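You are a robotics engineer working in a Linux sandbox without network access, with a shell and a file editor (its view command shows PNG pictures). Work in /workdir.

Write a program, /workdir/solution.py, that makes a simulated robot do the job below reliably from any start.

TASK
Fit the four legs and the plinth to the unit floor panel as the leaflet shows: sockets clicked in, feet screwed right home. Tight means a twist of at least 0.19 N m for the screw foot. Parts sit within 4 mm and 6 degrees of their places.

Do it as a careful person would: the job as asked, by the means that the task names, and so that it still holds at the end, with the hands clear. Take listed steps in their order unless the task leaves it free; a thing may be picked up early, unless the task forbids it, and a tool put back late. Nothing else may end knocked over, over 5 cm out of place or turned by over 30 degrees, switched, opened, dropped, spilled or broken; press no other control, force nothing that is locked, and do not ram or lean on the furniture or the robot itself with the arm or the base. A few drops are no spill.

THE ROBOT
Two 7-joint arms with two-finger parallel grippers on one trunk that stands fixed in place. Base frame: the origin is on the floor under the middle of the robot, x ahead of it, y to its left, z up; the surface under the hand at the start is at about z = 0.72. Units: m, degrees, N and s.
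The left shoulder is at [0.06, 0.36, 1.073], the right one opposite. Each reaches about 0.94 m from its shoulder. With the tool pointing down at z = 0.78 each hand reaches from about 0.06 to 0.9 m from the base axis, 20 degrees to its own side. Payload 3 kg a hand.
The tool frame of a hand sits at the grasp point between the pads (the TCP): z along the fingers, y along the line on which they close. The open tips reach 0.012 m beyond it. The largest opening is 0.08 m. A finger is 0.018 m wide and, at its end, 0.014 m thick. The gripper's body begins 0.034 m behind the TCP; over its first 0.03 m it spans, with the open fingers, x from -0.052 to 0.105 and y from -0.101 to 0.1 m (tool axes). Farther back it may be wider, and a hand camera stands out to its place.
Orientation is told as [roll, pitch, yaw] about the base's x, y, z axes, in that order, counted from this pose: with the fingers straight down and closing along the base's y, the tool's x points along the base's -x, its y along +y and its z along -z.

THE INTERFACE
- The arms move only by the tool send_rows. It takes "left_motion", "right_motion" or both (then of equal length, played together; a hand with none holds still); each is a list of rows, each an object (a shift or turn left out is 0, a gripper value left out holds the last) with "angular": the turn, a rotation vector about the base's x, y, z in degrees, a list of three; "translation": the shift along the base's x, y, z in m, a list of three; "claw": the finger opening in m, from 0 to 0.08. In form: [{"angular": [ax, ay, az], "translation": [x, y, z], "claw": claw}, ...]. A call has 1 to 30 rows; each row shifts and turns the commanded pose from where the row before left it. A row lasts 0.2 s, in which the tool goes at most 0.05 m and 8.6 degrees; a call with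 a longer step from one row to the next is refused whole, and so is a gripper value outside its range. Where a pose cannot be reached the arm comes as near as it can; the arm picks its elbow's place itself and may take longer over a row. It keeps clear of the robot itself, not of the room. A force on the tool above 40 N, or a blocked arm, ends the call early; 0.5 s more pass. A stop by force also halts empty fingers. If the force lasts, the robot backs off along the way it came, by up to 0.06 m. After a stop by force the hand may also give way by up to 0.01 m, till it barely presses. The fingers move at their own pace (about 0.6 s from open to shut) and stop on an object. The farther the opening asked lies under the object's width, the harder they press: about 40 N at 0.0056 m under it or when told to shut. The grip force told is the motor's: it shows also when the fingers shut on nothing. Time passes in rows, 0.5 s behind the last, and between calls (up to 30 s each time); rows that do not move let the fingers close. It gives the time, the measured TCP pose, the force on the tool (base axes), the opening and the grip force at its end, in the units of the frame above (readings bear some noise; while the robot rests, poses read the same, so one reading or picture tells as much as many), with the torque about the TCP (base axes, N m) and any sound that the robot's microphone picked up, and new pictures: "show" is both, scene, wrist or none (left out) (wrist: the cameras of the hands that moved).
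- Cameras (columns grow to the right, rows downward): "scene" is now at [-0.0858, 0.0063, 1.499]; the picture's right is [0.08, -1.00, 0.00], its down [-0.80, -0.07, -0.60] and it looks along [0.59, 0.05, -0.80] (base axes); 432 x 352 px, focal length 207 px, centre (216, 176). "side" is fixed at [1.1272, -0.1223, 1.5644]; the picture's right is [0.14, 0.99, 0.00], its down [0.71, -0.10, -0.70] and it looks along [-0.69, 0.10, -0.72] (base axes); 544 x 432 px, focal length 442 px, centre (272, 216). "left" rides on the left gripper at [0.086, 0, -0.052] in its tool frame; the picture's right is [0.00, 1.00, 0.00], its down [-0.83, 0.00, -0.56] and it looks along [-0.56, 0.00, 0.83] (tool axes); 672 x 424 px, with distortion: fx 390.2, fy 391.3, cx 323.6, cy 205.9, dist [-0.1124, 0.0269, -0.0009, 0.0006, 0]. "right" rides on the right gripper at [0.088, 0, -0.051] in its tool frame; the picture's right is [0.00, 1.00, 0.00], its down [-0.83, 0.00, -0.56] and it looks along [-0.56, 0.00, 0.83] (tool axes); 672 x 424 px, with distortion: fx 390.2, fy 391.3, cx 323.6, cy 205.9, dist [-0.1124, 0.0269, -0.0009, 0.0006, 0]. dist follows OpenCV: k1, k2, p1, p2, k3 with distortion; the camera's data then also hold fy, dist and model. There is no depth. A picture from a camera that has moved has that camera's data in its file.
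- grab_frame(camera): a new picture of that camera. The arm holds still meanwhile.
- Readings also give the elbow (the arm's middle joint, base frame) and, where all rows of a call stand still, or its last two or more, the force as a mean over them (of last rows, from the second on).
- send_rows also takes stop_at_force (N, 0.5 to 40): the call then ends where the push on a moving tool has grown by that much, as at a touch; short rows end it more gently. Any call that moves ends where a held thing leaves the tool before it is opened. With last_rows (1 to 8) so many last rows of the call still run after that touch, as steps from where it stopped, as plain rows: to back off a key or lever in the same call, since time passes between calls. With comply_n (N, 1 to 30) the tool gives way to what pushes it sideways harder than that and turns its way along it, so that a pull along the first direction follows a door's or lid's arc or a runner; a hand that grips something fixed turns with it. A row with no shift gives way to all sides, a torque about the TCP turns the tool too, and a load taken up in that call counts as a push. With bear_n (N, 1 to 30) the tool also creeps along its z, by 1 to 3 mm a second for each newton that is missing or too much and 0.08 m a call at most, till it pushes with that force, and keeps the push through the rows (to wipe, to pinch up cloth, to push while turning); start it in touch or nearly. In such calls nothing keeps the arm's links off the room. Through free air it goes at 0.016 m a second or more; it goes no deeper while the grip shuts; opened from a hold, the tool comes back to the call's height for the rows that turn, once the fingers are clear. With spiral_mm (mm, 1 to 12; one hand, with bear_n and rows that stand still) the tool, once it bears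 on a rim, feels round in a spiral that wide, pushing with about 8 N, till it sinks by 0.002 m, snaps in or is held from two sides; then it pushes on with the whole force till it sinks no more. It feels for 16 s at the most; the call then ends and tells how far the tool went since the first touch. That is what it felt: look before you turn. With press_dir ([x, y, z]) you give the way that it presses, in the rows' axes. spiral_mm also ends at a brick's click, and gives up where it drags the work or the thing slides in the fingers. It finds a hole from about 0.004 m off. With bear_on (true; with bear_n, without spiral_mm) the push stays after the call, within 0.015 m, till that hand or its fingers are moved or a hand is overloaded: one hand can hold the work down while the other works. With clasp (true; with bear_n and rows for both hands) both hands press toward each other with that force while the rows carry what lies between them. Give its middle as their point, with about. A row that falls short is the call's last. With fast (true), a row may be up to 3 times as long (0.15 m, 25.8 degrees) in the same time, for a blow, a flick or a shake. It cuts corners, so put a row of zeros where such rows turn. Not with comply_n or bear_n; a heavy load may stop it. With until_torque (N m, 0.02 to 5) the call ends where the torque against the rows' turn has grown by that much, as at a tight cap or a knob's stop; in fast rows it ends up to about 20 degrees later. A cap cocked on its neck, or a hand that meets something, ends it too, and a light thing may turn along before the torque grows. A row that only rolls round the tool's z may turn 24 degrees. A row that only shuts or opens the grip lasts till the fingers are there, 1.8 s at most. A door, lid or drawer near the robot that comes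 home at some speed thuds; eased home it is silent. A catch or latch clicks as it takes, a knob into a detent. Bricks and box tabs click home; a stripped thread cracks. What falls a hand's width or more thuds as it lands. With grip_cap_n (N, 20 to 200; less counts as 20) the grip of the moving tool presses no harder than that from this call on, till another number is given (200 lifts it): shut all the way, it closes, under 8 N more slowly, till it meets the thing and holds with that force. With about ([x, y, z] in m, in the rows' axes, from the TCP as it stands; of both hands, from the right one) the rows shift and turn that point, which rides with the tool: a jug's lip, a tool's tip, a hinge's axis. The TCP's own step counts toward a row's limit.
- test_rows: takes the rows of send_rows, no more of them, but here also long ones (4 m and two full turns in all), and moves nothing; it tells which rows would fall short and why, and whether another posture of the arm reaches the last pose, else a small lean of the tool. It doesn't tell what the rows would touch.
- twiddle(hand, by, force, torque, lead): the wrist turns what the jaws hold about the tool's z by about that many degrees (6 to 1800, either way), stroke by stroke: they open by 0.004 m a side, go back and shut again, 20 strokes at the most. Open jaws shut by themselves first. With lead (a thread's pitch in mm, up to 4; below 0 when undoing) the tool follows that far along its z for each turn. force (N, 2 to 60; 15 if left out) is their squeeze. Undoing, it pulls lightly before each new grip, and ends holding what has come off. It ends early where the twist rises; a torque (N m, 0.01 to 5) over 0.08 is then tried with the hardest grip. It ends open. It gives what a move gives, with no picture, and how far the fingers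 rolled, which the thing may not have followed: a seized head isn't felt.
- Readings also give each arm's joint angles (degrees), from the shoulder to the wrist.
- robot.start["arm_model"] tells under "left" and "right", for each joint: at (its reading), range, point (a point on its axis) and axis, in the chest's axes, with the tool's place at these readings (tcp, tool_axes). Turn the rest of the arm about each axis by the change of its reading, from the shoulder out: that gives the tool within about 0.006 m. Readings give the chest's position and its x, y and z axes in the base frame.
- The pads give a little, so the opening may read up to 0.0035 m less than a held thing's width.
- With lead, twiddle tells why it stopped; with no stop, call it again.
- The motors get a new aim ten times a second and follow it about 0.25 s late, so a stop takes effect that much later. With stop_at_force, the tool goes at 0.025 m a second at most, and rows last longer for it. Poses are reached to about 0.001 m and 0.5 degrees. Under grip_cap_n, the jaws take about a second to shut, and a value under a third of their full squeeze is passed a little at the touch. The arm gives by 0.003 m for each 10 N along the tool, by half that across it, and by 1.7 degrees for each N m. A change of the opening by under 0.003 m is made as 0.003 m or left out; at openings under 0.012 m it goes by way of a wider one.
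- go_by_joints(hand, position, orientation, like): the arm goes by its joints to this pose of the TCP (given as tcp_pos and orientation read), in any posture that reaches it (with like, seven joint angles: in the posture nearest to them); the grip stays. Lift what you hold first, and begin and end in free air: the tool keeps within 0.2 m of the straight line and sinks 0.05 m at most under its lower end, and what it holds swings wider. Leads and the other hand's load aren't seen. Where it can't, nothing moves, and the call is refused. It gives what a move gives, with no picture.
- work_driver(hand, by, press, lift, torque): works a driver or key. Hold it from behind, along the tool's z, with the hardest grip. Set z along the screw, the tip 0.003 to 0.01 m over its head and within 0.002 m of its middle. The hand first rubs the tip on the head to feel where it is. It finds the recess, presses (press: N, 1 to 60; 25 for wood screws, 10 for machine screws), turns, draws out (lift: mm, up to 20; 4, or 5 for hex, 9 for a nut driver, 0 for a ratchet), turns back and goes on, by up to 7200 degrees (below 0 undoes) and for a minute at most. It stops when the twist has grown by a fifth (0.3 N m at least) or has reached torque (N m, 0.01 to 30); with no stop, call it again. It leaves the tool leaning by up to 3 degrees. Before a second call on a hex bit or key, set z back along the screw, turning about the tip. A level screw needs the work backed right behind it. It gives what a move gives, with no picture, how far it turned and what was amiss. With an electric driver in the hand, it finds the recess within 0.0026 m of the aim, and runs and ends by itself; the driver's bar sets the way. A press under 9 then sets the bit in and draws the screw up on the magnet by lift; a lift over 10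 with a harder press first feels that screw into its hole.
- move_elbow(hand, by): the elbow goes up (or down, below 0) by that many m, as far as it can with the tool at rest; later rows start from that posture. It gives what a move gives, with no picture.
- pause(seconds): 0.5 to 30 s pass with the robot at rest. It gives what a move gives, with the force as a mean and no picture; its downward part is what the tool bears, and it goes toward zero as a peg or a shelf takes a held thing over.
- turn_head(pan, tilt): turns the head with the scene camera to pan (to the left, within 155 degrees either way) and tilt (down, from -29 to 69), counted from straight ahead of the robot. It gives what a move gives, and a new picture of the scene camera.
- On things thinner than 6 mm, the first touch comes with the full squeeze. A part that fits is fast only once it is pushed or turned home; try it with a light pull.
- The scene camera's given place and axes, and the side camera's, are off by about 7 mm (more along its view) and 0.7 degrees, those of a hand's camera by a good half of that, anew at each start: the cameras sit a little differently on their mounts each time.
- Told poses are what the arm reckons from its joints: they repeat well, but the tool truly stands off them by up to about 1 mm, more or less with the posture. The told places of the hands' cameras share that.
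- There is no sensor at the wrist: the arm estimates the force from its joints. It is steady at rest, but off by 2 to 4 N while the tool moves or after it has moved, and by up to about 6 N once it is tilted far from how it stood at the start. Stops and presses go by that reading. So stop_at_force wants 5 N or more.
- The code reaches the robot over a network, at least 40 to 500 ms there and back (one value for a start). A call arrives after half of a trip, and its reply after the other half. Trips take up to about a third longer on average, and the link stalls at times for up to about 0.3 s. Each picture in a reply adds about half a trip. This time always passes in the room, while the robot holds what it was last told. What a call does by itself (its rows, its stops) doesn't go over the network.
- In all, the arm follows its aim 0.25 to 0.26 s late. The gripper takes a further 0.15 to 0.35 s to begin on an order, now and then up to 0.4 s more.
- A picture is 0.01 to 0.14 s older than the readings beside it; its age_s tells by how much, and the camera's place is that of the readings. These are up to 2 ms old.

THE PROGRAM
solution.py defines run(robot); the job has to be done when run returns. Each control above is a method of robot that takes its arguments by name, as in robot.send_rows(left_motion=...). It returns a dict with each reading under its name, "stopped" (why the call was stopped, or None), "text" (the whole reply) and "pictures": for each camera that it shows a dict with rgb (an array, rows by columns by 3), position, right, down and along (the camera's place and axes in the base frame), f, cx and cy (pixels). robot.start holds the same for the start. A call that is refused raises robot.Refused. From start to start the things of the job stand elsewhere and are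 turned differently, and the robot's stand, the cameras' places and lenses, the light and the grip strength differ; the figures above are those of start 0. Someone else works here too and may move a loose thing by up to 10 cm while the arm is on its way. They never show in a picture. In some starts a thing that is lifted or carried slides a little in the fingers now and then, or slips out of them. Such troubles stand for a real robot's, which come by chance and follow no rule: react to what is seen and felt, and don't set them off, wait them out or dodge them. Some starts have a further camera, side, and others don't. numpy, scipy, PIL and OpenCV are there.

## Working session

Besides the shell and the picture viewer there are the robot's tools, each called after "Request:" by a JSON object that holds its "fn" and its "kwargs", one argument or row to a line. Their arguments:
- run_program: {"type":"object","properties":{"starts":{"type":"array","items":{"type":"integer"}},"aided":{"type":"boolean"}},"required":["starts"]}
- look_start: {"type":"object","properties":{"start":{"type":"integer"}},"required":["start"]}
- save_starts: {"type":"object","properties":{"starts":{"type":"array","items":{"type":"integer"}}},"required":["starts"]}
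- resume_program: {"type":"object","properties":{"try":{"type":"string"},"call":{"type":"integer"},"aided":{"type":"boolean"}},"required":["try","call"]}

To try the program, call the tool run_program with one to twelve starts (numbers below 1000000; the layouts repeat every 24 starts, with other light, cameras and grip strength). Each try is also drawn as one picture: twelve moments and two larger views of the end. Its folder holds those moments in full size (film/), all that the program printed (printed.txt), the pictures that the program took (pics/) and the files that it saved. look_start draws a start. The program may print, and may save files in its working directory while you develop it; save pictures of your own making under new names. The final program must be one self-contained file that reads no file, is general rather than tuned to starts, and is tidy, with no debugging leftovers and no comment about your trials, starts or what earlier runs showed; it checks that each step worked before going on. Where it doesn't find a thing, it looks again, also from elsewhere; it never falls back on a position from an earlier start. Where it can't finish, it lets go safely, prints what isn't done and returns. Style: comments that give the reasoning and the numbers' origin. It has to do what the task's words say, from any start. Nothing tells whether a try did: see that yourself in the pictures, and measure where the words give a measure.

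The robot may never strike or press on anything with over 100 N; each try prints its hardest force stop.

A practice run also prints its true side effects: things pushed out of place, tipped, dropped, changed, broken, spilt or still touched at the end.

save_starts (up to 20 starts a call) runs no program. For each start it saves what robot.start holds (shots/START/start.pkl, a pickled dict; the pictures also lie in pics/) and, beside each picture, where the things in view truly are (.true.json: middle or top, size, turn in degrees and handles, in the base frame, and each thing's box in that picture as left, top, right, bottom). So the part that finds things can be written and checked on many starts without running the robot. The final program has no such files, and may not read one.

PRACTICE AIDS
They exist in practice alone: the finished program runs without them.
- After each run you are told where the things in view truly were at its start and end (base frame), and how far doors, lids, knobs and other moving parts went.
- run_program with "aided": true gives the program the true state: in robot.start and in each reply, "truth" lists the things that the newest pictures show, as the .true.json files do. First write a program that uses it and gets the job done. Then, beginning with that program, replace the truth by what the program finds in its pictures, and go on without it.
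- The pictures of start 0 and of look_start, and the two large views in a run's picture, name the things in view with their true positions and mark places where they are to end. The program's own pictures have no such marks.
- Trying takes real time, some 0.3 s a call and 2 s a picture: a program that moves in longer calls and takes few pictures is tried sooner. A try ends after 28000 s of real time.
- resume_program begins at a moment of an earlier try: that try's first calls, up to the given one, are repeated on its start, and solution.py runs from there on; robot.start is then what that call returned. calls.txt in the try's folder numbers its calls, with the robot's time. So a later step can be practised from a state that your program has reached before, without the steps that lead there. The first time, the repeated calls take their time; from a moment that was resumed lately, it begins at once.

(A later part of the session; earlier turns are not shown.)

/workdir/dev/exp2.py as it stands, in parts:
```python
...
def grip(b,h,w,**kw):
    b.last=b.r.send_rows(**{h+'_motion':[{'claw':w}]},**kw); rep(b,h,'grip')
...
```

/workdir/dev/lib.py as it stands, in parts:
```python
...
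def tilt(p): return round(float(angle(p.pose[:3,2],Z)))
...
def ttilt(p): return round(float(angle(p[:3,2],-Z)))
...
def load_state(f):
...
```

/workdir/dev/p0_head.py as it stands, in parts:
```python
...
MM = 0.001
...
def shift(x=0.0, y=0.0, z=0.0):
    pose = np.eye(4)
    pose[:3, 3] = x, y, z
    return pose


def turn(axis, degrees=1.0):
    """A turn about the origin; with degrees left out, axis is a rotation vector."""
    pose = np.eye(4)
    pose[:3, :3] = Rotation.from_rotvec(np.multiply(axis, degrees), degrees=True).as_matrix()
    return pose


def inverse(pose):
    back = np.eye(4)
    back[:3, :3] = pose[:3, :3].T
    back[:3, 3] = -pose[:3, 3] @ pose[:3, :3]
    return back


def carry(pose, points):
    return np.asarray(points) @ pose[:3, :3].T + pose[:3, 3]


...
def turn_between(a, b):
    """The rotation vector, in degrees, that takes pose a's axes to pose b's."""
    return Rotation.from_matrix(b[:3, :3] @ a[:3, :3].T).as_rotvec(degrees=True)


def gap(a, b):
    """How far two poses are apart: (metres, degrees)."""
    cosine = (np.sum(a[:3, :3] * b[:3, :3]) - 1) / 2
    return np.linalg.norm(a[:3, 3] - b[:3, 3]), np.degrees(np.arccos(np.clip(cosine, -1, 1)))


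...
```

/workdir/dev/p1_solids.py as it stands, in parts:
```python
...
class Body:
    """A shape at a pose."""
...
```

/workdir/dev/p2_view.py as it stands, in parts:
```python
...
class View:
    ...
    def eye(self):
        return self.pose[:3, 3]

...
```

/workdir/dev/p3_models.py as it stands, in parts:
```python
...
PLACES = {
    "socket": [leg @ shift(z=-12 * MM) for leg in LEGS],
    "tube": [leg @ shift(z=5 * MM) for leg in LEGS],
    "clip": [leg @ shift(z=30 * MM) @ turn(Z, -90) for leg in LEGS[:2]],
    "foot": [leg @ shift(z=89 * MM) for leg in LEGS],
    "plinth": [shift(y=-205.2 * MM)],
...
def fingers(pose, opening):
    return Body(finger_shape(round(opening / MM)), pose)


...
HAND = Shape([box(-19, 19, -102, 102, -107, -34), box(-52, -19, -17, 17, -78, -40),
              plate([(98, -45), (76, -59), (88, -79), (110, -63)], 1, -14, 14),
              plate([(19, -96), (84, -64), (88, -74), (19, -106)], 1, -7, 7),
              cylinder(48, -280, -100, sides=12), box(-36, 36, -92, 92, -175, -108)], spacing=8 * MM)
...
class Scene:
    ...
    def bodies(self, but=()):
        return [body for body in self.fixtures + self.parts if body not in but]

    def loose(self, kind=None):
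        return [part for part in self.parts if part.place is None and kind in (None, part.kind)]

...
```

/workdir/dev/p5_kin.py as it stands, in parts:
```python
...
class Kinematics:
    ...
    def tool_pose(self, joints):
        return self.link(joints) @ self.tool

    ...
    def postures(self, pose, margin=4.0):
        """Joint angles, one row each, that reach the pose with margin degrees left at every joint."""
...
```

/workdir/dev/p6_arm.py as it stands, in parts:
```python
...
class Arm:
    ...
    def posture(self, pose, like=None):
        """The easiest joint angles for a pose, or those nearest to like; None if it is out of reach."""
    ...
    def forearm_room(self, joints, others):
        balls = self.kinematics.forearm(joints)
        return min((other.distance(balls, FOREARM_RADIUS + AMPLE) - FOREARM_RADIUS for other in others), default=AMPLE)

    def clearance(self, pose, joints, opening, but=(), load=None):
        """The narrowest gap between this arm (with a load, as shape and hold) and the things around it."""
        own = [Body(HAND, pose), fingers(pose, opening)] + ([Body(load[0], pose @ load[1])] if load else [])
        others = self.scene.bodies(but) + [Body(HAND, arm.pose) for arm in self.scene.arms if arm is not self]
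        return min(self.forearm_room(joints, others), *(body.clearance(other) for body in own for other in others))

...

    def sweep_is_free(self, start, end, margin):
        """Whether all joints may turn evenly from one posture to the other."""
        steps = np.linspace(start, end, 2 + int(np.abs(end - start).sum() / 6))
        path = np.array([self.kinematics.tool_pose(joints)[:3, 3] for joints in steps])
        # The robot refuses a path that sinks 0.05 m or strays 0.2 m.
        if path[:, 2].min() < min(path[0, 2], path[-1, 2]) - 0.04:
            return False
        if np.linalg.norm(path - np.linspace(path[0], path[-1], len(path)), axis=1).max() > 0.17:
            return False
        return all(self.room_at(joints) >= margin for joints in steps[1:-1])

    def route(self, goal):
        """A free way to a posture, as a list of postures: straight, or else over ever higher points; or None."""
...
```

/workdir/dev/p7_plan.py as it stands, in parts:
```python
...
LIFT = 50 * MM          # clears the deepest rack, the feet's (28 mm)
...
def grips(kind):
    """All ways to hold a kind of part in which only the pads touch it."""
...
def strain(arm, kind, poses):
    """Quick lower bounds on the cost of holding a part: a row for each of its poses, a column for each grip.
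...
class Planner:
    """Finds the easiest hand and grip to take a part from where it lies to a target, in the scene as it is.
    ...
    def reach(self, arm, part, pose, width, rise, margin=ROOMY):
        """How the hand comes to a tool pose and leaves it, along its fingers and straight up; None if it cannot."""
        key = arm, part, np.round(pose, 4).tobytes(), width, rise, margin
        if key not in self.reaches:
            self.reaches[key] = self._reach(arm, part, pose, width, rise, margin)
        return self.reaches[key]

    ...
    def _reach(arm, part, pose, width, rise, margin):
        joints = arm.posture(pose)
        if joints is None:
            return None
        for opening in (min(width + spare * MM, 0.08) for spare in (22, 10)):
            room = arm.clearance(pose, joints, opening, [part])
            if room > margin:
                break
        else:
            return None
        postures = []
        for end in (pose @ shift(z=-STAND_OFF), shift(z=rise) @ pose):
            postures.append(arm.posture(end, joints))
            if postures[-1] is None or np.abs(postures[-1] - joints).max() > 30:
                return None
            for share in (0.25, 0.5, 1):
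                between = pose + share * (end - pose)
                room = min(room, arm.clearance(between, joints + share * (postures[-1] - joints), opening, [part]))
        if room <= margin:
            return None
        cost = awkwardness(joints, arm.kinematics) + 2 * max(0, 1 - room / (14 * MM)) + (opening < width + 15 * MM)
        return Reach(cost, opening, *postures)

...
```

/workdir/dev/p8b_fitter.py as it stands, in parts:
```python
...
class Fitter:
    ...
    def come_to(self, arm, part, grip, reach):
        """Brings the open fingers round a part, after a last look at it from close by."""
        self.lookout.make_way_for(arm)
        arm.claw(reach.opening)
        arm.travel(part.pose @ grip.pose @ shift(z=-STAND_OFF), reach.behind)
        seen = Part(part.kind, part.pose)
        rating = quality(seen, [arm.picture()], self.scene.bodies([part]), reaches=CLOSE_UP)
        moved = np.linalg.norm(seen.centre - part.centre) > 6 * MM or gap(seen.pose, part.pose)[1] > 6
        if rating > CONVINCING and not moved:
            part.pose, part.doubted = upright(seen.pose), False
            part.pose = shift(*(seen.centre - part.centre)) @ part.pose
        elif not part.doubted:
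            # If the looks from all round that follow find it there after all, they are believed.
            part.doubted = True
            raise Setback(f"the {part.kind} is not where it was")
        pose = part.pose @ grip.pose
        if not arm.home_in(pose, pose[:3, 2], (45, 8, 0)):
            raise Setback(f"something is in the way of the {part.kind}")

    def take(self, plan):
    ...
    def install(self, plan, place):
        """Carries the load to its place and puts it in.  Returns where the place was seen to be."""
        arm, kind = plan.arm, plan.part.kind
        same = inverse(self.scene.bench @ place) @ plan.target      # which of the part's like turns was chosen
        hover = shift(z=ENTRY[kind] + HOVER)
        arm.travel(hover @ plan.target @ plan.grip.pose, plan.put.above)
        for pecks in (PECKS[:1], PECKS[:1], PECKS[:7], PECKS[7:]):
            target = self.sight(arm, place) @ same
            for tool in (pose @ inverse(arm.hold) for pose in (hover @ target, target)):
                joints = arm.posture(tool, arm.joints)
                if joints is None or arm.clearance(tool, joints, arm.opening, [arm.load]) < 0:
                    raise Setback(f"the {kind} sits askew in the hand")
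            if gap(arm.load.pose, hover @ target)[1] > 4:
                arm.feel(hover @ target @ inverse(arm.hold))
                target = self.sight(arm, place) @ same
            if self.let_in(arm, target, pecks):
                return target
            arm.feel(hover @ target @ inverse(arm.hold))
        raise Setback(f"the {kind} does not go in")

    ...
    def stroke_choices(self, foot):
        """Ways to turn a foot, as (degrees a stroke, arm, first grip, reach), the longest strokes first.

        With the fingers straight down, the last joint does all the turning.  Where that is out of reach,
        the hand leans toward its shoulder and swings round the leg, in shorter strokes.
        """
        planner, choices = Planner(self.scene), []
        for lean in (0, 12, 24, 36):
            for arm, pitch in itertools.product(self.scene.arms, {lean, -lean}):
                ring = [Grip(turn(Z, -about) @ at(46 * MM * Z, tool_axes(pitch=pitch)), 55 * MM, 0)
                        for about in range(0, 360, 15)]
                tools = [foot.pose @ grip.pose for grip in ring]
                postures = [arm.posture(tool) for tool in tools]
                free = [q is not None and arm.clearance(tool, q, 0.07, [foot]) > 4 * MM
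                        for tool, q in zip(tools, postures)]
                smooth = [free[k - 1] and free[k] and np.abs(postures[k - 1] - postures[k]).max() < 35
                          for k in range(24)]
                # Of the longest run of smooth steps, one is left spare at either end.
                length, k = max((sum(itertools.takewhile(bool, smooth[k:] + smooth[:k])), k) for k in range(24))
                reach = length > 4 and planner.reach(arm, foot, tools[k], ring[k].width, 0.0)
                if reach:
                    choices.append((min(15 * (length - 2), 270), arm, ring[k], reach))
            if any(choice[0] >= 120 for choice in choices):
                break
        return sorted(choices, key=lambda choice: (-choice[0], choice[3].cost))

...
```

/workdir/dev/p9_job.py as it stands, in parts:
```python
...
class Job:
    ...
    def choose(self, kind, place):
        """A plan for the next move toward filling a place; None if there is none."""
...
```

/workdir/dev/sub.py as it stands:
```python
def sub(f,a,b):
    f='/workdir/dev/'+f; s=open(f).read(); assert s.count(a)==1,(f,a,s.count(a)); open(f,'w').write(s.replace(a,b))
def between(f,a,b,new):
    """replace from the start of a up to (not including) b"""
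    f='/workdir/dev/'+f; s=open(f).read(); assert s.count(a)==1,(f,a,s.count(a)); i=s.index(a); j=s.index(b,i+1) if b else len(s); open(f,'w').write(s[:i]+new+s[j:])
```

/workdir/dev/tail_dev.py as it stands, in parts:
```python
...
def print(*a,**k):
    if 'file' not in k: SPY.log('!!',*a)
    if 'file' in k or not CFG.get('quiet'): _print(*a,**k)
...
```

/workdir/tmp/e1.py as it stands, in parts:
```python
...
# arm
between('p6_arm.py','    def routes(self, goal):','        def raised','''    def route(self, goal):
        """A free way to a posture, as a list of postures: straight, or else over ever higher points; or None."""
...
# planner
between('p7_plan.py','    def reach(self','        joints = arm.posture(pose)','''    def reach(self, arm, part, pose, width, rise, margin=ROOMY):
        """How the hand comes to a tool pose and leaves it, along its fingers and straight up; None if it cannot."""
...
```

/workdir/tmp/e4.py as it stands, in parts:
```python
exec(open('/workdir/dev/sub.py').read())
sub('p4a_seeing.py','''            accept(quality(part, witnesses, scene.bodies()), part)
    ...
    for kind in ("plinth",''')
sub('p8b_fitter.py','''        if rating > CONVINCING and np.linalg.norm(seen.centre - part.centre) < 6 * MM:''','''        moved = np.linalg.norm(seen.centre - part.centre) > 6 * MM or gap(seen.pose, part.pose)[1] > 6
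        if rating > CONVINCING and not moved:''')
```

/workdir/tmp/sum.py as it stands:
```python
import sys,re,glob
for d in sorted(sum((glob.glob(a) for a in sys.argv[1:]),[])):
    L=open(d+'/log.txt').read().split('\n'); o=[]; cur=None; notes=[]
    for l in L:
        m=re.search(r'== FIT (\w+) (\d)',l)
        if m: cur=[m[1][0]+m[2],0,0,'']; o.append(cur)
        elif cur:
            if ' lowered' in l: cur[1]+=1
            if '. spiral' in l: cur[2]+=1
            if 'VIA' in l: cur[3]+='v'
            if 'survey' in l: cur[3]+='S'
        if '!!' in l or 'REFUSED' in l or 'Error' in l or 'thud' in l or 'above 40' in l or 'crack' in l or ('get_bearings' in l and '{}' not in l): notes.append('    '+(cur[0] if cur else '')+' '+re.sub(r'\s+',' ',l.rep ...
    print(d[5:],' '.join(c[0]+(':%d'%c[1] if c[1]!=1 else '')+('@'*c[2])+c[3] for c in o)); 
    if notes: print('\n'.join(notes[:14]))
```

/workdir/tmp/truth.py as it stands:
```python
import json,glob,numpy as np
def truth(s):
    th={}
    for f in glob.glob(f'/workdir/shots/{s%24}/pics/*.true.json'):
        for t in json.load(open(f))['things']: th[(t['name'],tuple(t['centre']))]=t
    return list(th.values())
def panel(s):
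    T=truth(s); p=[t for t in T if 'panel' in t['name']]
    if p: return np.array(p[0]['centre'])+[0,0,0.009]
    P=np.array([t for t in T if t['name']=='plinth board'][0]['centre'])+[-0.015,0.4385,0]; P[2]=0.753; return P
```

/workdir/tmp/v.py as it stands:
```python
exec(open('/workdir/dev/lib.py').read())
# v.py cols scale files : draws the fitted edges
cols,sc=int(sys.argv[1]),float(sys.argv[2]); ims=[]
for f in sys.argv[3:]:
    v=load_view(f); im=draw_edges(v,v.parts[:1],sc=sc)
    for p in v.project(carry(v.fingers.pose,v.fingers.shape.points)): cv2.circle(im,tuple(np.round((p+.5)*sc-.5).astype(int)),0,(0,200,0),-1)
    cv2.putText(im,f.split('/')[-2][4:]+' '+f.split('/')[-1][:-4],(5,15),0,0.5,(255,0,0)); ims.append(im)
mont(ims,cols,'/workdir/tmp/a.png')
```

```bash
cd /workdir; python3 tmp/sum.py 'runs/018*' | cut -c1-150
```

```text
018_start1 s0@ s1 s2@ s3@ t2 t3 t0 t1:3@@ c0:2v c1:2 f2 f3 f0 f1 p0:0SSSSSSSSSSSS
    c0  268 521s REFUSED go_by_joints it found no way there; nothing moved
    f3  389 767s . go_by_joints the held thing left the tool; the commanded pose is now the measured one ['heard: thud']
    f3  389 767s !! the foot slipped in the left hand.
    f3  404 791s !! the foot is not where it was.
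    p0  626 1176s !! the plinth slipped in the right hand.
    p0 1643 2898s !! Stopping: no plinth could be fitted.
    p0 1644 2904s !! Not fitted: 1 x plinth.
018_start11 s0 s1 s2 s3 t2 t3@ t0 t1 c0 c1 f2 f3 f0 f1 p0
    p0  572 1063s !! All parts are fitted.
018_start12 s0 s1 s2@ s3 t2@ t3@ t0@ t1:2v c0 c1 f2 f3 f0 f1:2v p0:2v
    s3  133 241s !! the socket slipped in the left hand.
    c0  272 516s !! the left hand finds no free way.
    p0  650 1228s !! All parts are fitted.
018_start13 s0 s1 s2 s3:2@v t2 t3@ t0@ t1@ c0:2v c1 f2 f3 f0 f1 p0@
    t1  234 418s !! the tube slipped in the right hand.
    c0  299 527s REFUSED go_by_joints it found no way there; nothing moved
    c1  316 572s !! the clip is not where it was.
    p0  594 1092s !! All parts are fitted.
018_start2 s0@ s1@ s2 s3@ t2 t3 t0 t1:2v c0 c1 f2 f3 f0 f1 p0
    s1  95 198s !! the socket slipped in the left hand.
    t1  229 473s !! the right hand finds no free way.
    c0  271 564s !! the left hand finds no free way.
    p0  601 1222s !! All parts are fitted.
018_start3 s0@ s1@ s2 s3 t2 t3 t0 t1 c0 c1 f2 f3 f0 f1 p0S
    p0  574 1179s !! All parts are fitted.
018_start4 s0 s1 s2@ s3@ t2 t3@ t0@ t1 c0:3v c1:2v f2 f3 f0 f1:2v p0S
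    f1  518 1069s REFUSED go_by_joints it found no way there; nothing moved
    p0  666 1334s !! All parts are fitted.
018_start5 s0 s1 s2 s3:2v t2@ t3@ t0@ t1@ c0:2v c1:3 f2 f3 f0 f1 p0
    c0  278 572s REFUSED go_by_joints it found no way there; nothing moved
    c1  300 627s !! the left hand finds no free way.
    c1  302 630s !! the clip slipped in the left hand.
    c1  321 666s !! the left hand finds no free way.
    p0  615 1266s !! All parts are fitted.
018_start6 s0 s1@ s2@ s3 t2@ t3 t0@ t1 c0:2v c1 f2 f3 f0 f1 p0
    c0  262 484s REFUSED go_by_joints it found no way there; nothing moved
    c0  264 487s REFUSED go_by_joints it found no way there; nothing moved
    f1  530 960s REFUSED go_by_joints it found no way there; nothing moved
    f1  531 960s REFUSED go_by_joints it found no way there; nothing moved
    p0  597 1082s !! All parts are fitted.
018_start7 s0 s1 s2 s3:2v t2@ t3 t0 t1:2v c0:2 c1 f2 f3 f0 f1 p0
    t3  194 359s !! the tube is not where it was.
    c1  317 625s !! the left hand finds no free way.
    p0  643 1244s !! All parts are fitted.
018_start8 s0@ s1 s2 s3:2@v t2 t3 t0@ t1:2v c0:2v c1 f2 f3 f0 f1 p0
    p0  617 1210s !! All parts are fitted.
018_start9 s0 s1 s2 s3@ t2@ t3 t0 t1:0vSSSSSSSSSSS
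    t1  202 376s !! the tube is not where it was.
    t1  397 820s !! Stopping: no tube could be fitted.
    t1  398 822s !! Not fitted: 1 x tube, 2 x clip, 4 x foot, 1 x plinth.
```

```bash
cd /workdir; show(){ grep -v homed $1/log.txt | grep -B$3 -A$4 -- "$2" | cut -c1-170 | head -$5; echo; }; show runs/018_start1 "FIT plinth" 0 10 12; show runs/018_start1 "foot slipped" 5 6 12;  show runs/018_start12 "socket slipped" 5 4 12; show runs/018_start13 "tube slipped" 6 4 12; show runs/018_start2 "socket slipped" 4 4 12; show runs/018_start5 "clip slipped" 5 9 16; grep -h "missing {'" runs/018_start{3,4,13,7,2}/log.txt
```

```text
 617 1159s == FIT plinth 0 real 1827
 617 1159s   plan right direct from [  14.9 -438.6   50.7] tilt 0 tool 0/0 c0.0 w16
 620 1165s    come_to plinth q0.72 moved [ 0.1  0.2 -2.1] [ 0.2 -1.5 -0.2] err[ 1.1  0.  -1.7] tilt 2/0
 625 1175s    taken w15.9
 626 1176s     . go_by_joints the held thing left the tool; the commanded pose is now the measured one 
 626 1176s !! Trying again: the plinth slipped in the right hand.
 637 1189s    look_round missing {'plinth': 1}
 719 1318s    survey missing {'plinth': 1}
 719 1318s   plan none
 802 1447s    survey missing {'plinth': 1}
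 802 1447s   plan none

 379  748s == FIT foot 3 real 1213
 379  748s   plan left direct from [ -32.9 -362.     9. ] tilt 0 tool 15/15 c1.9 w55
 383  754s    come_to foot q0.61 moved [-1.2  0.2  0.5] [0.  0.2 0.1] err[ 0.  -0.4  1.2] tilt 0/0
 388  763s    taken w54.3
 389  767s     . go_by_joints the held thing left the tool; the commanded pose is now the measured one ['heard: thud']
 389  767s !! Trying again: the foot slipped in the left hand.
 400  784s    look_round missing {}
 400  784s   plan left direct from [ 1.6 49.9 18.5] tilt 64 tool 19/45 c2.5 w55
 404  791s    come_to foot q0.31 moved [-0.3  0.3  0.8] [-0.3  0.1  0.1] err[ 0.3 -0.3  1. ] tilt 65/64
 404  791s !! Trying again: the foot is not where it was.
 415  808s    look_round missing {}
 415  808s   plan left direct from [ 1.5 49.9 18.9] tilt 64 tool 19/45 c2.5 w55

 125  228s    confirm socket q0.67 moved [0.5 0.7 1.1] [ 0.4  0.  -0. ] err[-0.3  0.5  0.2] tilt 0/0
 125  228s == FIT socket 3 real 399
 125  228s   plan left direct from [-96.1 294.4   3.5] tilt 0 tool 0/0 c2.0 w40
 128  231s    come_to socket q0.68 moved [-0.9  0.9  1.5] [ 0.6 -0.1  0. ] err[-1.2  0.2  1.4] tilt 0/0
 133  241s     . send_rows the held thing left the tool; the commanded pose is now the measured one 
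 133  241s !! Trying again: the socket slipped in the left hand.
 144  257s    look_round missing {}
 144  257s   plan left direct from [-97.  293.7   3.7] tilt 0 tool 0/0 c2.0 w40
 147  261s    come_to socket q0.67 moved [-0.2  0.7  1.6] [ 0.5 -0.2 -0. ] err[-0.4  0.3  1.7] tilt 0/0
 152  270s    taken w39.2

 223  400s    let_in tube True 1 [-1.2  1.2 -0.3] [0.3 0.5 0.3]
 226  405s    confirm tube q0.67 moved [ 0.1 -0.  -0.2] [-0.1  0.5 -1.9] err[-0.7 -0.8 -1. ] tilt 1/0
 226  405s == FIT tube 1 real 622
 226  405s   plan right direct from [ -13.4 -286.2   38.2] tilt 1 tool 1/0 c0.0 w27
 229  409s    come_to tube q0.74 moved [-1.9  1.3  0.5] [1.1 0.1 0.1] err[ 0.  -0.4  0.4] tilt 0/0
 234  418s     . send_rows the held thing left the tool; the commanded pose is now the measured one 
 234  418s !! Trying again: the tube slipped in the right hand.
 245  433s    look_round missing {}
 245  433s   plan right direct from [ -14.6 -284.9   38.5] tilt 0 tool 0/0 c0.0 w27
 248  437s    come_to tube q0.66 moved [-1.   0.4 -0.9] [ 0.4  0.7 -2. ] err[-0.3  0.1 -0.8] tilt 1/0
 253  446s    taken w26.6

  86  181s   plan left direct from [-94.9 390.5   3.1] tilt 0 tool 0/0 c2.0 w40
  89  186s    come_to socket q0.71 moved [0.3 0.6 0.9] [ 0.5 -0.1 -0.1] err[-0.2  0.9  0.8] tilt 0/0
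  94  197s    taken w39.4
  95  198s     . go_by_joints the held thing left the tool; the commanded pose is now the measured one 
  95  198s !! Trying again: the socket slipped in the left hand.
 106  216s    look_round missing {}
 106  216s   plan left direct from [-93.6 389.6   3. ] tilt 0 tool 0/0 c2.0 w40
 109  222s    come_to socket q0.72 moved [0.2 0.7 1. ] [ 0.6 -0.  -0.1] err[0.  1.1 0.7] tilt 0/0
 114  232s    taken w40.0

 291  608s   plan left direct from [139.7 283.7  -9.2] tilt 180 tool 45/45 c9.6 w56
 295  616s    come_to clip q0.84 moved [0.2 0.2 1.1] [ 0.6  0.5 -0.1] err[-0.6  0.7  0.4] tilt 180/0
 300  627s    taken w56.2
 300  627s !! Trying again: the left hand finds no free way.
 302  630s     . send_rows the held thing left the tool; the commanded pose is now the measured one 
 302  630s !! Trying again: the clip slipped in the left hand.
 313  646s    look_round missing {}
 313  646s   plan left direct from [139.5 285.   -9.2] tilt 180 tool 45/45 c9.6 w56
 316  656s    come_to clip q0.84 moved [ 0.2 -0.2  1.3] [ 0.1  0.2 -0.1] err[ 0.2 -0.4  0.6] tilt 180/0
 321  666s    taken w56.1
 321  666s !! Trying again: the left hand finds no free way.
 326  680s    measure clip True q0.81 moved [-0.8 -0.3  1.5] [ 1.8 -1.1  1.2] err[-0.7  0.2  0.5] tilt 178/2
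 328  685s    lowered False [ 1.1 -0.5  6. ] [-0.  -0.1 -0.1]
 343  712s    look_round missing {}
 343  712s   plan left direct from [-0.8 14.5  8.8] tilt 180 tool 30/30 c5.0 w38
```

View /workdir/runs/018_start1/film.png

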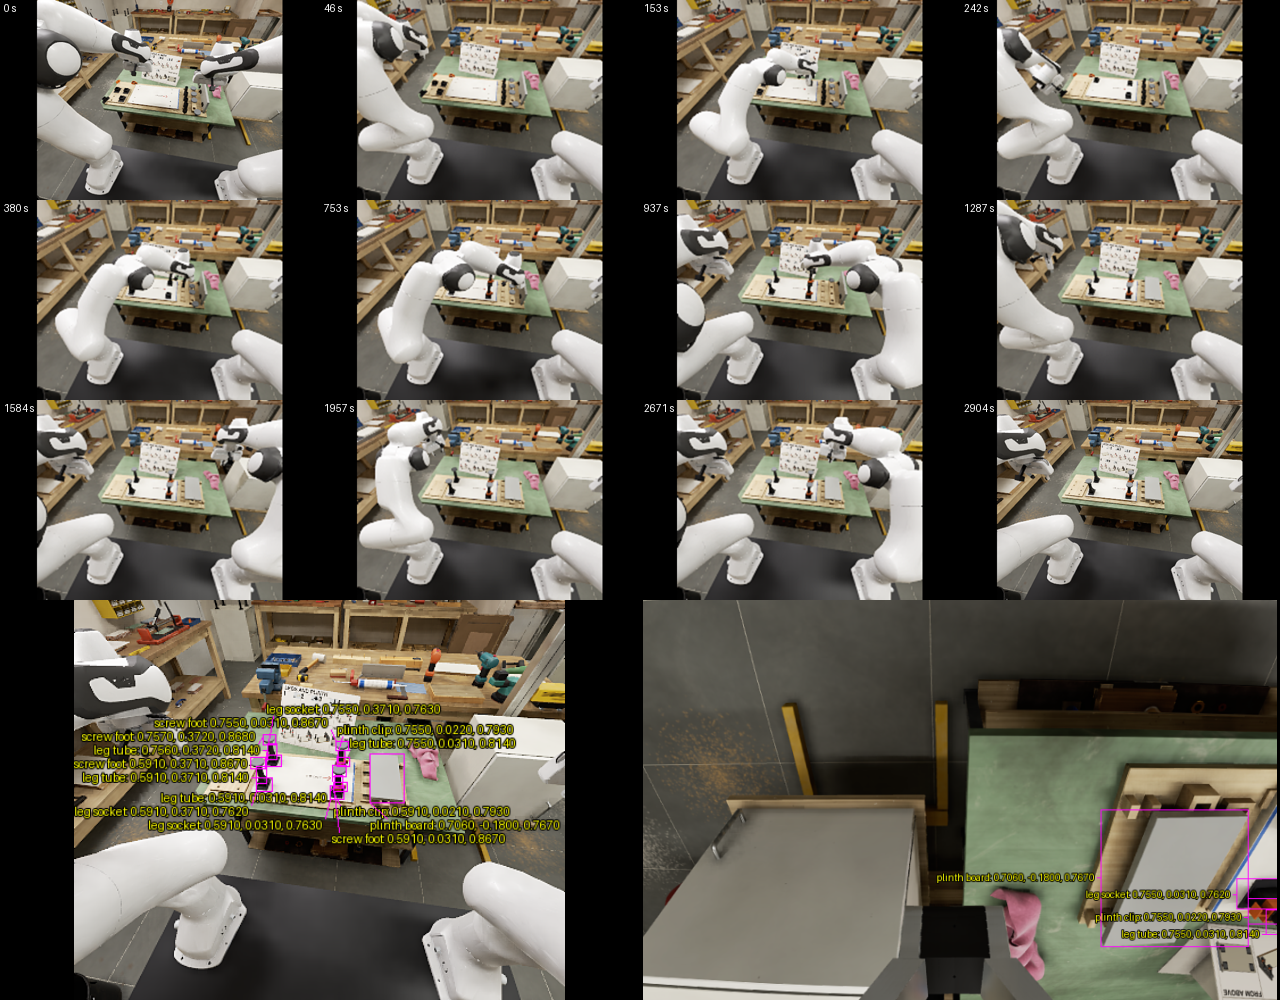

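```bash
cd /workdir; show(){ grep -v homed $1/log.txt | grep -B$3 -A$4 -- "$2" | cut -c1-170 | head -$5; echo; }; show runs/018_start9 "FIT tube 1" 0 7 12; show runs/018_start7 "not where" 2 3 12; show runs/018_start13 "not where" 2 3 12; for s in 2 7 12; do show runs/018_start$s "no free way" 3 0 20; done; show runs/018_start3 "FIT plinth" 0 4 12;  show runs/018_start4 "FIT plinth" 0 4 12; grep -h get_bearings runs/018*/log.txt; ls runs/018_start9/film runs/018_start9/pics | tail -5
```

```text
 198  362s == FIT tube 1 real 583
 198  362s   plan right VIA from [ 251.  -247.3  -19. ] tilt 90 tool 15/15 c13.1 w28
 202  376s    come_to tube q0.00 moved [-0.2  0.3 -0. ] [0.  0.  0.2] err[-54.   37.9   1.2] tilt 90/90
 202  376s !! Trying again: the tube is not where it was.
 212  393s    look_round missing {}
 212  393s   plan none
 228  427s    survey missing {}
 228  427s   plan none

 191  354s   plan left direct from [ -89.9 -285.2   37.9] tilt 0 tool 0/0 c0.3 w27
 194  359s    come_to tube q0.68 moved [-0.2 -1.2 -0.8] [ 0.2 -0.3  6.1] err[-0.6 -0.3  0.6] tilt 0/0
 194  359s !! Trying again: the tube is not where it was.
 205  377s    look_round missing {}
 205  377s   plan left direct from [-146.7 -275.1   38.2] tilt 0 tool 15/15 c0.6 w27
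 209  389s    come_to tube q0.75 moved [-0.3 -1.3 -1.6] [ 0.2 -0.4 -1.2] err[-0.5 -0.4  0.1] tilt 0/0

 312  561s   plan left direct from [178.8 392.4  -8.1] tilt 153 tool 13/30 c5.6 w38
 316  572s    come_to clip q0.03 moved [0.4 0.3 0.8] [-2.5  1.4  2.4] err[-12.3   1.1   5.4] tilt 152/18
 316  572s !! Trying again: the clip is not where it was.
 326  589s    look_round missing {}
 326  589s   plan left direct from [192.  392.3 -11.8] tilt 18 tool 15/30 c4.5 w38
 329  596s    come_to clip q0.83 moved [-0.4  0.2  0.3] [0.2 0.7 0.2] err[0.2 0.9 1.2] tilt 18/18

 220  447s   plan right VIA from [ 248.6 -245.3  -19.4] tilt 91 tool 7/8 c12.5 w28
 224  463s    come_to tube q0.69 moved [-0.4 -0.2  0.9] [-1.   0.3 -0.1] err[-0.2  0.4  1.3] tilt 91/90
 229  473s    taken w27.2
 229  473s !! Trying again: the right hand finds no free way.
--
 270  562s    confirm tube q0.83 moved [ 0.5 -0.   0.7] [ 0.1  2.3 -0.4] err[0.3 0.3 0.2] tilt 2/0
 270  562s == FIT clip 0 real 851
 270  562s   plan left direct from [149.8 277.8  -9.2] tilt 0 tool 30/30 c5.1 w38
 271  564s !! Trying again: the left hand finds no free way.

 316  622s    confirm clip q0.62 moved [ 0.1 -0.3  1.1] [ 0.4  0.6 -0.2] err[-0.6 -0.3 -0.3] tilt 179/0
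 316  622s == FIT clip 1 real 886
 316  622s   plan left direct from [156.7 310.9  -9.8] tilt 0 tool 45/45 c12.4 w56
 317  625s !! Trying again: the left hand finds no free way.

 271  513s    confirm tube q0.59 moved [-0.2 -0.   1. ] [-0.  -0.8 -0.2] err[-0.1  0.1  1.1] tilt 1/0
 271  513s == FIT clip 0 real 787
 271  513s   plan left direct from [118.8 318.3  -9.8] tilt 179 tool 29/30 c5.0 w38
 272  516s !! Trying again: the left hand finds no free way.

 539 1106s == FIT plinth 0 real 1672
 539 1106s   plan none
 556 1141s    survey missing {}
 556 1141s   plan right direct from [  15.2 -438.6   50.2] tilt 0 tool 0/0 c0.1 w16
 559 1148s    come_to plinth q0.74 moved [0.7 0.6 0. ] [ 0.2  0.1 -0.1] err[0.  1.2 0.1] tilt 0/0

 631 1266s == FIT plinth 0 real 1875
 631 1266s   plan none
 648 1298s    survey missing {}
 648 1298s   plan right direct from [  14.9 -438.6   50.9] tilt 0 tool 0/0 c0.0 w16
 651 1304s    come_to plinth q0.59 moved [ 0.5 -0.2 -2.8] [-0.4 -1.3  0.1] err[ 0.7  0.7 -2.6] tilt 1/0

  65   93s    get_bearings missing {}
  65  100s    get_bearings missing {}
  64   90s    get_bearings missing {}
  64   91s    get_bearings missing {}
  64  102s    get_bearings missing {}
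  64  106s    get_bearings missing {}
  64  103s    get_bearings missing {}
  64  103s    get_bearings missing {}
  64   90s    get_bearings missing {}
  65  101s    get_bearings missing {}
  64  102s    get_bearings missing {}
  65   98s    get_bearings missing {}
441_right.png
443_right.json
443_right.png
445_right.json
445_right.png
```

```bash
cd /workdir; python3 - <<'E'
exec(open('/workdir/dev/lib.py').read())
for s in (3,4):
    job=load_state(f'/workdir/runs/018_start{s}/state_plinth0.pkl'); sc=job.scene
    print([(p.kind,(carry(inverse(sc.bench),p.centre)*1000).round(),tilt(p)) for p in sc.loose()], job.choose('plinth',PLACES['plinth'][0]) is not None)
    for p in sc.loose(): print(inverse(sc.bench)@p.pose)
for s in range(14):
    f=f'/workdir/runs/018_start{s}/state_socket0.pkl'
    if os.path.exists(f):
        job=load_state(f); sc=job.scene; L=inverse(sc.bench)@sc.fixtures[1].pose; P=inverse(sc.bench)@sc.loose('plinth')[0].pose
        print(s,'leaflet',(L[:3,3]*1000).round(),round(np.degrees(np.arctan2(L[1,0],L[0,0]))),'plinth',(P[:3,3]*1000).round(1),turn_between(np.eye(4),P).round(1))
E
grep -n look_round runs/018_start3/log.txt; python3 tmp/v.py 2 1 runs/018_start9/v0202_come_to.pkl $(ls runs/018_start2/v*come_to.pkl | sed -n 8p)
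```

```text
[('plinth', array([  15., -438.,   51.]), 0)] True
[[ 1.    0.    0.    0.02]
 [-0.    1.    0.   -0.44]
 [-0.   -0.    1.   -0.02]
 [ 0.    0.    0.    1.  ]]
[('plinth', array([  15., -438.,   51.]), 0)] True
[[ 1.   -0.   -0.    0.01]
 [ 0.    1.    0.   -0.44]
 [ 0.   -0.    1.   -0.02]
 [ 0.    0.    0.    1.  ]]
1 leaflet [249.  17. -30.] -12 plinth [  15.  -444.3  -18.2] [-0.2 -0.1 -0. ]
2 leaflet [243. -20. -31.] -2 plinth [  14.8 -444.   -18.2] [-0.2 -0.1  0. ]
3 leaflet [235. -18. -31.] -1 plinth [  15.4 -444.1  -18.4] [-0.1  0.  -0. ]
4 leaflet [234.   7. -30.] 1 plinth [  14.9 -443.8  -17.9] [-0.1 -0.1  0. ]
5 leaflet [227. -85. -30.] 2 plinth [  14.7 -444.1  -18.4] [-0.2  0.   0. ]
6 leaflet [234. -90. -30.] 3 plinth [  15.  -444.2  -18.5] [-0.1 -0.1  0. ]
7 leaflet [244.  47. -30.] 10 plinth [  15.  -444.2  -18. ] [-0.2 -0.1 -0. ]
8 leaflet [209. 102. -31.] 2 plinth [  15.1 -444.2  -18.3] [-0.1 -0.1 -0. ]
9 leaflet [247.   6. -31.] -5 plinth [  15.2 -444.2  -18. ] [-0.3 -0.   0. ]
11 leaflet [247.  22. -29.] -12 plinth [  14.7 -444.1  -18.1] [-0.2  0.   0. ]
12 leaflet [225.  33. -30.] 6 plinth [  14.9 -444.3  -17.9] [-0.3 -0.1 -0. ]
13 leaflet [211.  -6. -29.] -2 plinth [  15.1 -443.9  -17.9] [-0.1 -0.  -0. ]
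```

View /workdir/runs/018_start9/film.png

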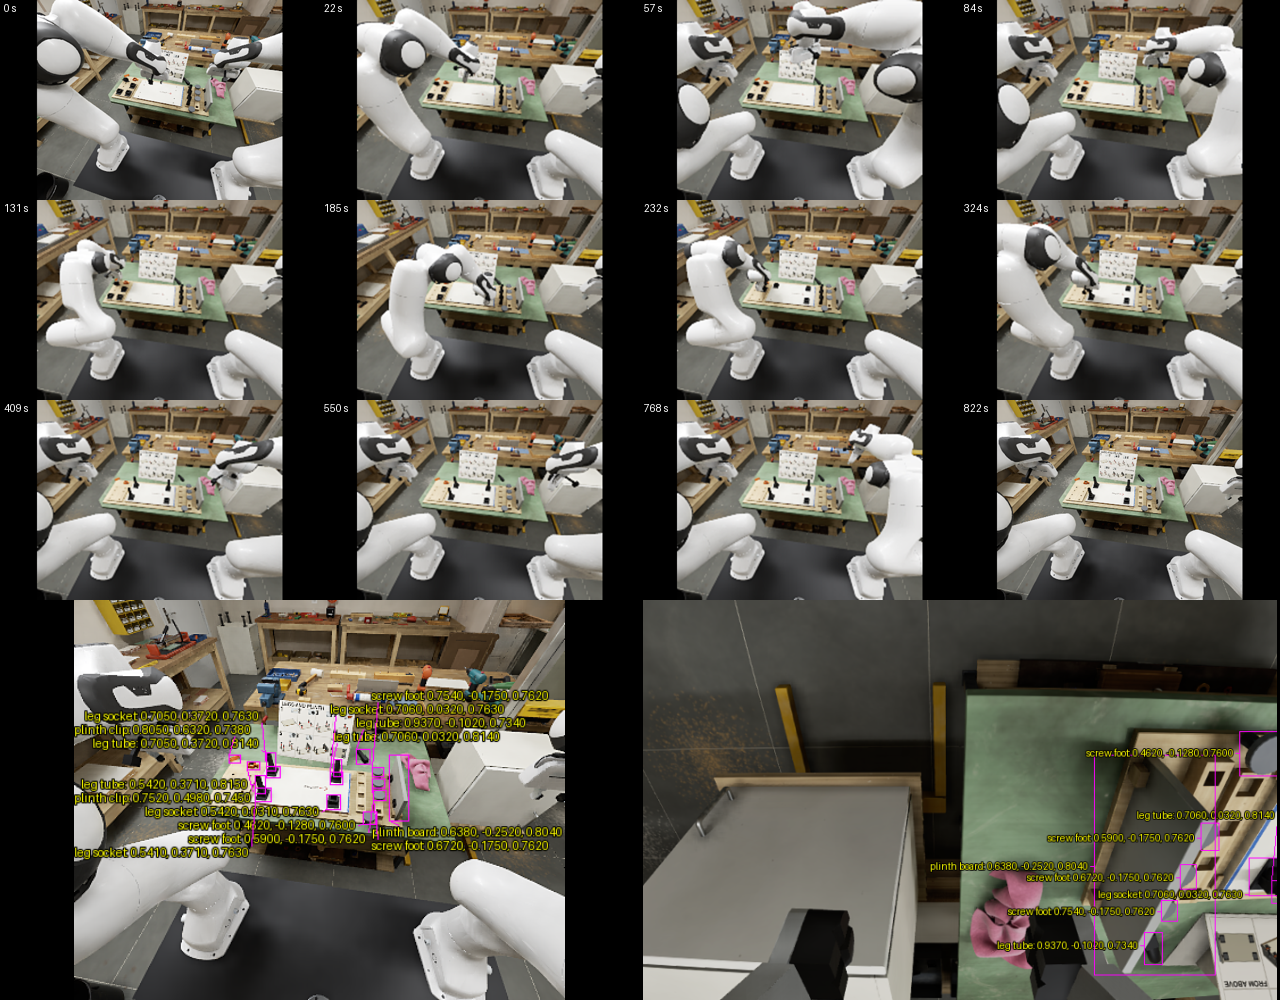

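```bash
cd /workdir; cat > tmp/e5.py <<'E'
exec(open('/workdir/dev/sub.py').read())
between('p6_arm.py','    def clearance(self, pose','    def sweep_is_free','''    def clearance(self, pose, joints, opening, others, load=()):
        """The narrowest gap between this arm, with any bodies that it carries, and the other bodies."""
        own = [Body(HAND, pose), fingers(pose, opening), *load]
        return min(self.forearm_room(joints, others), *(body.clearance(other) for body in own for other in others))

    def room_at(self, joints):
        """The clearance in a posture, with the fingers, their load and the other hand as they are now."""
        pose = self.kinematics.tool_pose(joints)
        others = self.scene.bodies([self.load]) + [Body(HAND, arm.pose) for arm in self.scene.arms if arm is not self]
        load = [Body(self.load.shape, pose @ self.hold)] if self.load else []
        return self.clearance(pose, joints, self.opening, others, load)

''')
sub('p7_plan.py','''        joints = arm.posture(pose)
        if joints is None:
            return None
''','''        joints, others = arm.posture(pose), arm.scene.bodies([part])
        if joints is None:
            return None
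''')
sub('p7_plan.py','arm.clearance(pose, joints, opening, [part])','arm.clearance(pose, joints, opening, others)')
sub('p7_plan.py','(postures[-1] - joints), opening, [part])','(postures[-1] - joints), opening, others)')
sub('p8b_fitter.py','arm.clearance(tool, joints, arm.opening, [arm.load]) < 0','arm.clearance(tool, joints, arm.opening, self.scene.bodies([arm.load])) < 0')
sub('p8b_fitter.py','arm.clearance(tool, q, 0.07, [foot])','arm.clearance(tool, q, 0.07, self.scene.bodies([foot]))')
sub('p8b_fitter.py','gap(seen.pose, part.pose)[1] > 6','gap(seen.pose, part.pose)[1] > 10')
E
python3 tmp/e5.py; cat > tmp/t12.py <<'E'
exec(open('/workdir/dev/lib.py').read())
job=load_state('/workdir/runs/018_start9/state_tube1.pkl'); sc=job.scene; t=sc.loose('tube')[0]
print(t.pose[:3,2]); t.pose=turn(Z,168)@t.pose; t.pose=shift(*((.937,-.102,.734)-t.centre))@t.pose; print(t.pose[:3,2],carry(inverse(sc.bench),t.centre))
arm=sc.arms[1]; st=strain(arm,'tube',[t.pose])[0]; print(np.isfinite(st).sum(),len(st))
P=Planner(sc,-MM); n=0
for g in np.argsort(st)[:40]:
    if not np.isfinite(st[g]): break
    G=grips('tube')[g]; pose=t.pose@G.pose; q=arm.posture(pose)
    print('%.1f'%st[g],ttilt(pose),(G.pose[:3,3]*1000).round(),'noIK' if q is None else (round(arm.clearance(pose,q,.038,sc.bodies([t]))*1000,1),P.reach(arm,t,pose,G.width,LIFT,-MM) is not None))
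E
python3 tmp/t12.py
```

```text
[ 0.81  0.59 -0.01]
[-0.91 -0.41 -0.01] [ 0.31 -0.29 -0.02]
85 2160
1.9 30 [ 0.  0. 88.] noIK
1.9 30 [ 0.  0. 88.] noIK
1.9 38 [ 0.  0. 96.] (np.float64(-34.5), False)
1.9 38 [ 0.  0. 96.] (np.float64(-12.5), False)
1.9 30 [ 0.  0. 96.] noIK
1.9 30 [ 0.  0. 96.] noIK
2.0 45 [ 0.  0. 88.] noIK
2.1 45 [ 0.  0. 96.] noIK
2.2 33 [ 0.  0. 88.] noIK
2.2 33 [ 0.  0. 88.] noIK
2.2 23 [ 0.  0. 96.] noIK
2.2 23 [ 0.  0. 96.] noIK
2.3 30 [ 3. -0. 90.] noIK
2.3 30 [ 3.  0. 90.] noIK
2.3 38 [ 3.  0. 98.] (np.float64(-13.1), False)
2.3 38 [ 3. -0. 98.] (np.float64(-33.8), False)
2.3 30 [ 3. -0. 98.] noIK
2.3 30 [ 3.  0. 98.] noIK
2.4 47 [ 0.  0. 88.] noIK
2.4 38 [ 0.  0. 74.] noIK
2.4 38 [ 0.  0. 74.] noIK
2.5 45 [ 3. -0. 91.] noIK
2.6 30 [ 0.  0. 74.] noIK
2.6 30 [ 0.  0. 74.] noIK
2.6 33 [ 3.  1. 90.] noIK
2.6 33 [ 3.  1. 90.] noIK
2.6 45 [ 3. -0. 99.] noIK
2.6 53 [ 0.  0. 96.] noIK
2.7 23 [ 4. -0. 98.] noIK
2.7 23 [ 4.  0. 98.] noIK
2.7 30 [ 7.  0. 92.] noIK
2.7 30 [ 7. -0. 92.] noIK
2.8 48 [ 0.  0. 88.] noIK
2.8 30 [  7.  -0. 100.] (np.float64(-17.2), False)
2.8 30 [  7.   0. 100.] (np.float64(-16.1), False)
2.8 38 [  6.  -0. 101.] (np.float64(-27.5), False)
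2.8 38 [  6.   0. 101.] (np.float64(-14.6), False)
2.8 38 [ 3. -0. 76.] noIK
2.8 38 [ 3.  0. 76.] noIK
2.8 47 [ 3.  1. 91.] noIK
```

```bash
cd /workdir; cat >> tmp/t12.py <<'E'
print('----')
from collections import Counter
for g in np.argsort(st):
    if not np.isfinite(st[g]): break
    G=grips('tube')[g]; pose=t.pose@G.pose; q=arm.posture(pose)
    if q is None: continue
    o=[]
    for b in sc.bodies([t]):
        c=[Body(HAND,pose).clearance(b),fingers(pose,.038).clearance(b),arm.forearm_room(q,[b])]
        if min(c)<.003: o.append((getattr(b,'kind','jig'),'HFA'[np.argmin(c)],round(min(c)*1000)))
    print(ttilt(pose),(G.pose[:3,3]*1000).round(),'cam up' if pose[2,0]>0 else 'cam down',o)
E
python3 tmp/t12.py | sed -n '/----/,$p'
```

```text
----
38 [ 0.  0. 96.] cam up [('jig', 'F', -3), ('plinth', 'A', -35), ('foot', 'A', -4), ('foot', 'A', -4)]
38 [ 0.  0. 96.] cam down [('jig', 'H', -13), ('plinth', 'A', -11), ('foot', 'A', -2), ('foot', 'A', -1)]
38 [ 3.  0. 98.] cam down [('jig', 'H', -9), ('plinth', 'A', -13), ('foot', 'A', 1), ('foot', 'A', 2)]
38 [ 3. -0. 98.] cam up [('jig', 'F', 0), ('plinth', 'A', -34), ('foot', 'A', -2), ('foot', 'A', -1)]
30 [  7.  -0. 100.] cam up [('plinth', 'A', -17)]
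30 [  7.   0. 100.] cam down [('jig', 'H', -5), ('plinth', 'A', -16)]
38 [  6.  -0. 101.] cam up [('plinth', 'A', -28), ('foot', 'A', 1), ('foot', 'A', 2)]
38 [  6.   0. 101.] cam down [('jig', 'H', -6), ('plinth', 'A', -15)]
53 [  5.  -0. 102.] cam up [('jig', 'H', 0), ('plinth', 'H', -5), ('foot', 'A', -4), ('foot', 'H', -13)]
60 [  4.  -0. 103.] cam up [('jig', 'H', -9), ('plinth', 'H', -8), ('foot', 'H', -30)]
62 [ 4. -1. 95.] cam up [('jig', 'H', -12), ('plinth', 'H', -8), ('foot', 'A', -1), ('foot', 'H', -23)]
```

```bash
cd /workdir; cat > tmp/t13.py <<'E'
exec(open('/workdir/dev/lib.py').read())
for s,n in ((2,0),(12,0),(7,1),(5,1)):
    job=load_state(f'/workdir/runs/018_start{s}/state_clip{n}.pkl'); sc=job.scene
    p=job.choose('clip',PLACES['clip'][n]); arm=p.arm; arm.opening=p.take.opening
    print(s,arm.hand,'rest',arm.joints.round(),'behind',p.take.behind.round(),'room %.0f'%(arm.room_at(p.take.behind)*1000),'above',p.take.above.round(),'put',p.put.above.round())
    t=time.time(); r=arm.route(p.take.behind); print('  to',None if r is None else len(r),'%.1fs'%(time.time()-t))
    arm.joints=p.take.above; arm.load=p.part; arm.hold=inverse(p.grip.pose); arm.opening=p.grip.width
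    t=time.time(); r=arm.route(p.put.above); print('  carry',None if r is None else len(r),'%.1fs'%(time.time()-t), 'room %.0f %.0f'%(arm.room_at(p.take.above)*1000,arm.room_at(p.put.above)*1000))
E
python3 tmp/t13.py; sed -n 268,274p runs/018_start2/calls.txt | cut -c1-300
```

```text
2 left rest [-28. -40.  -2. 151.  -1.  69. -29.] behind [-23.  44.  15.  97.  32.  38.  76.] room 30 above [-21.  47.  16.  95.  30.  36.  79.] put [22. 42.  9. 84. 31. 44. 97.]
  to 1 0.1s
  carry 2 0.1s room 30 29
12 left rest [-28. -40.  -2. 151.  -2.  69. -29.] behind [-24.  41.  10.  98.  27.  53.  55.] room 30 above [-25.  42.  15. 101.  25.  49.  58.] put [24. 35.  8. 97. 36. 39. 94.]
  to 1 0.1s
  carry 2 0.1s room 30 29
7 left rest [-28. -40.  -2. 151.  -2.  69. -29.] behind [ 26.  36. -36. 124. 147.  25.  46.] room 3 above [ 22.  40. -32. 114. 142.  21.  52.] put [ 133.   42.  -74.  152.   31.   -4. -140.]
  to 2 0.2s
  carry 2 0.3s room 3 27
5 left rest [-28. -40.  -2. 151.  -1.  69. -29.] behind [-19.  60.   6.  68.  38.  74.  52.] room 30 above [-21.  57.  14.  75.  34.  67.  55.] put [ 107.   45.  -63.  126.    2.    5. -119.]
  to 1 0.1s
  carry None 0.5s room 30 27
268 558.1 s send_rows
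269 561.6 s send_rows
270 561.9 s grab_frame
271 564.2 s send_rows
272 566.8 s go_by_joints
273 569.6 s go_by_joints
274 572.5 s go_by_joints
```

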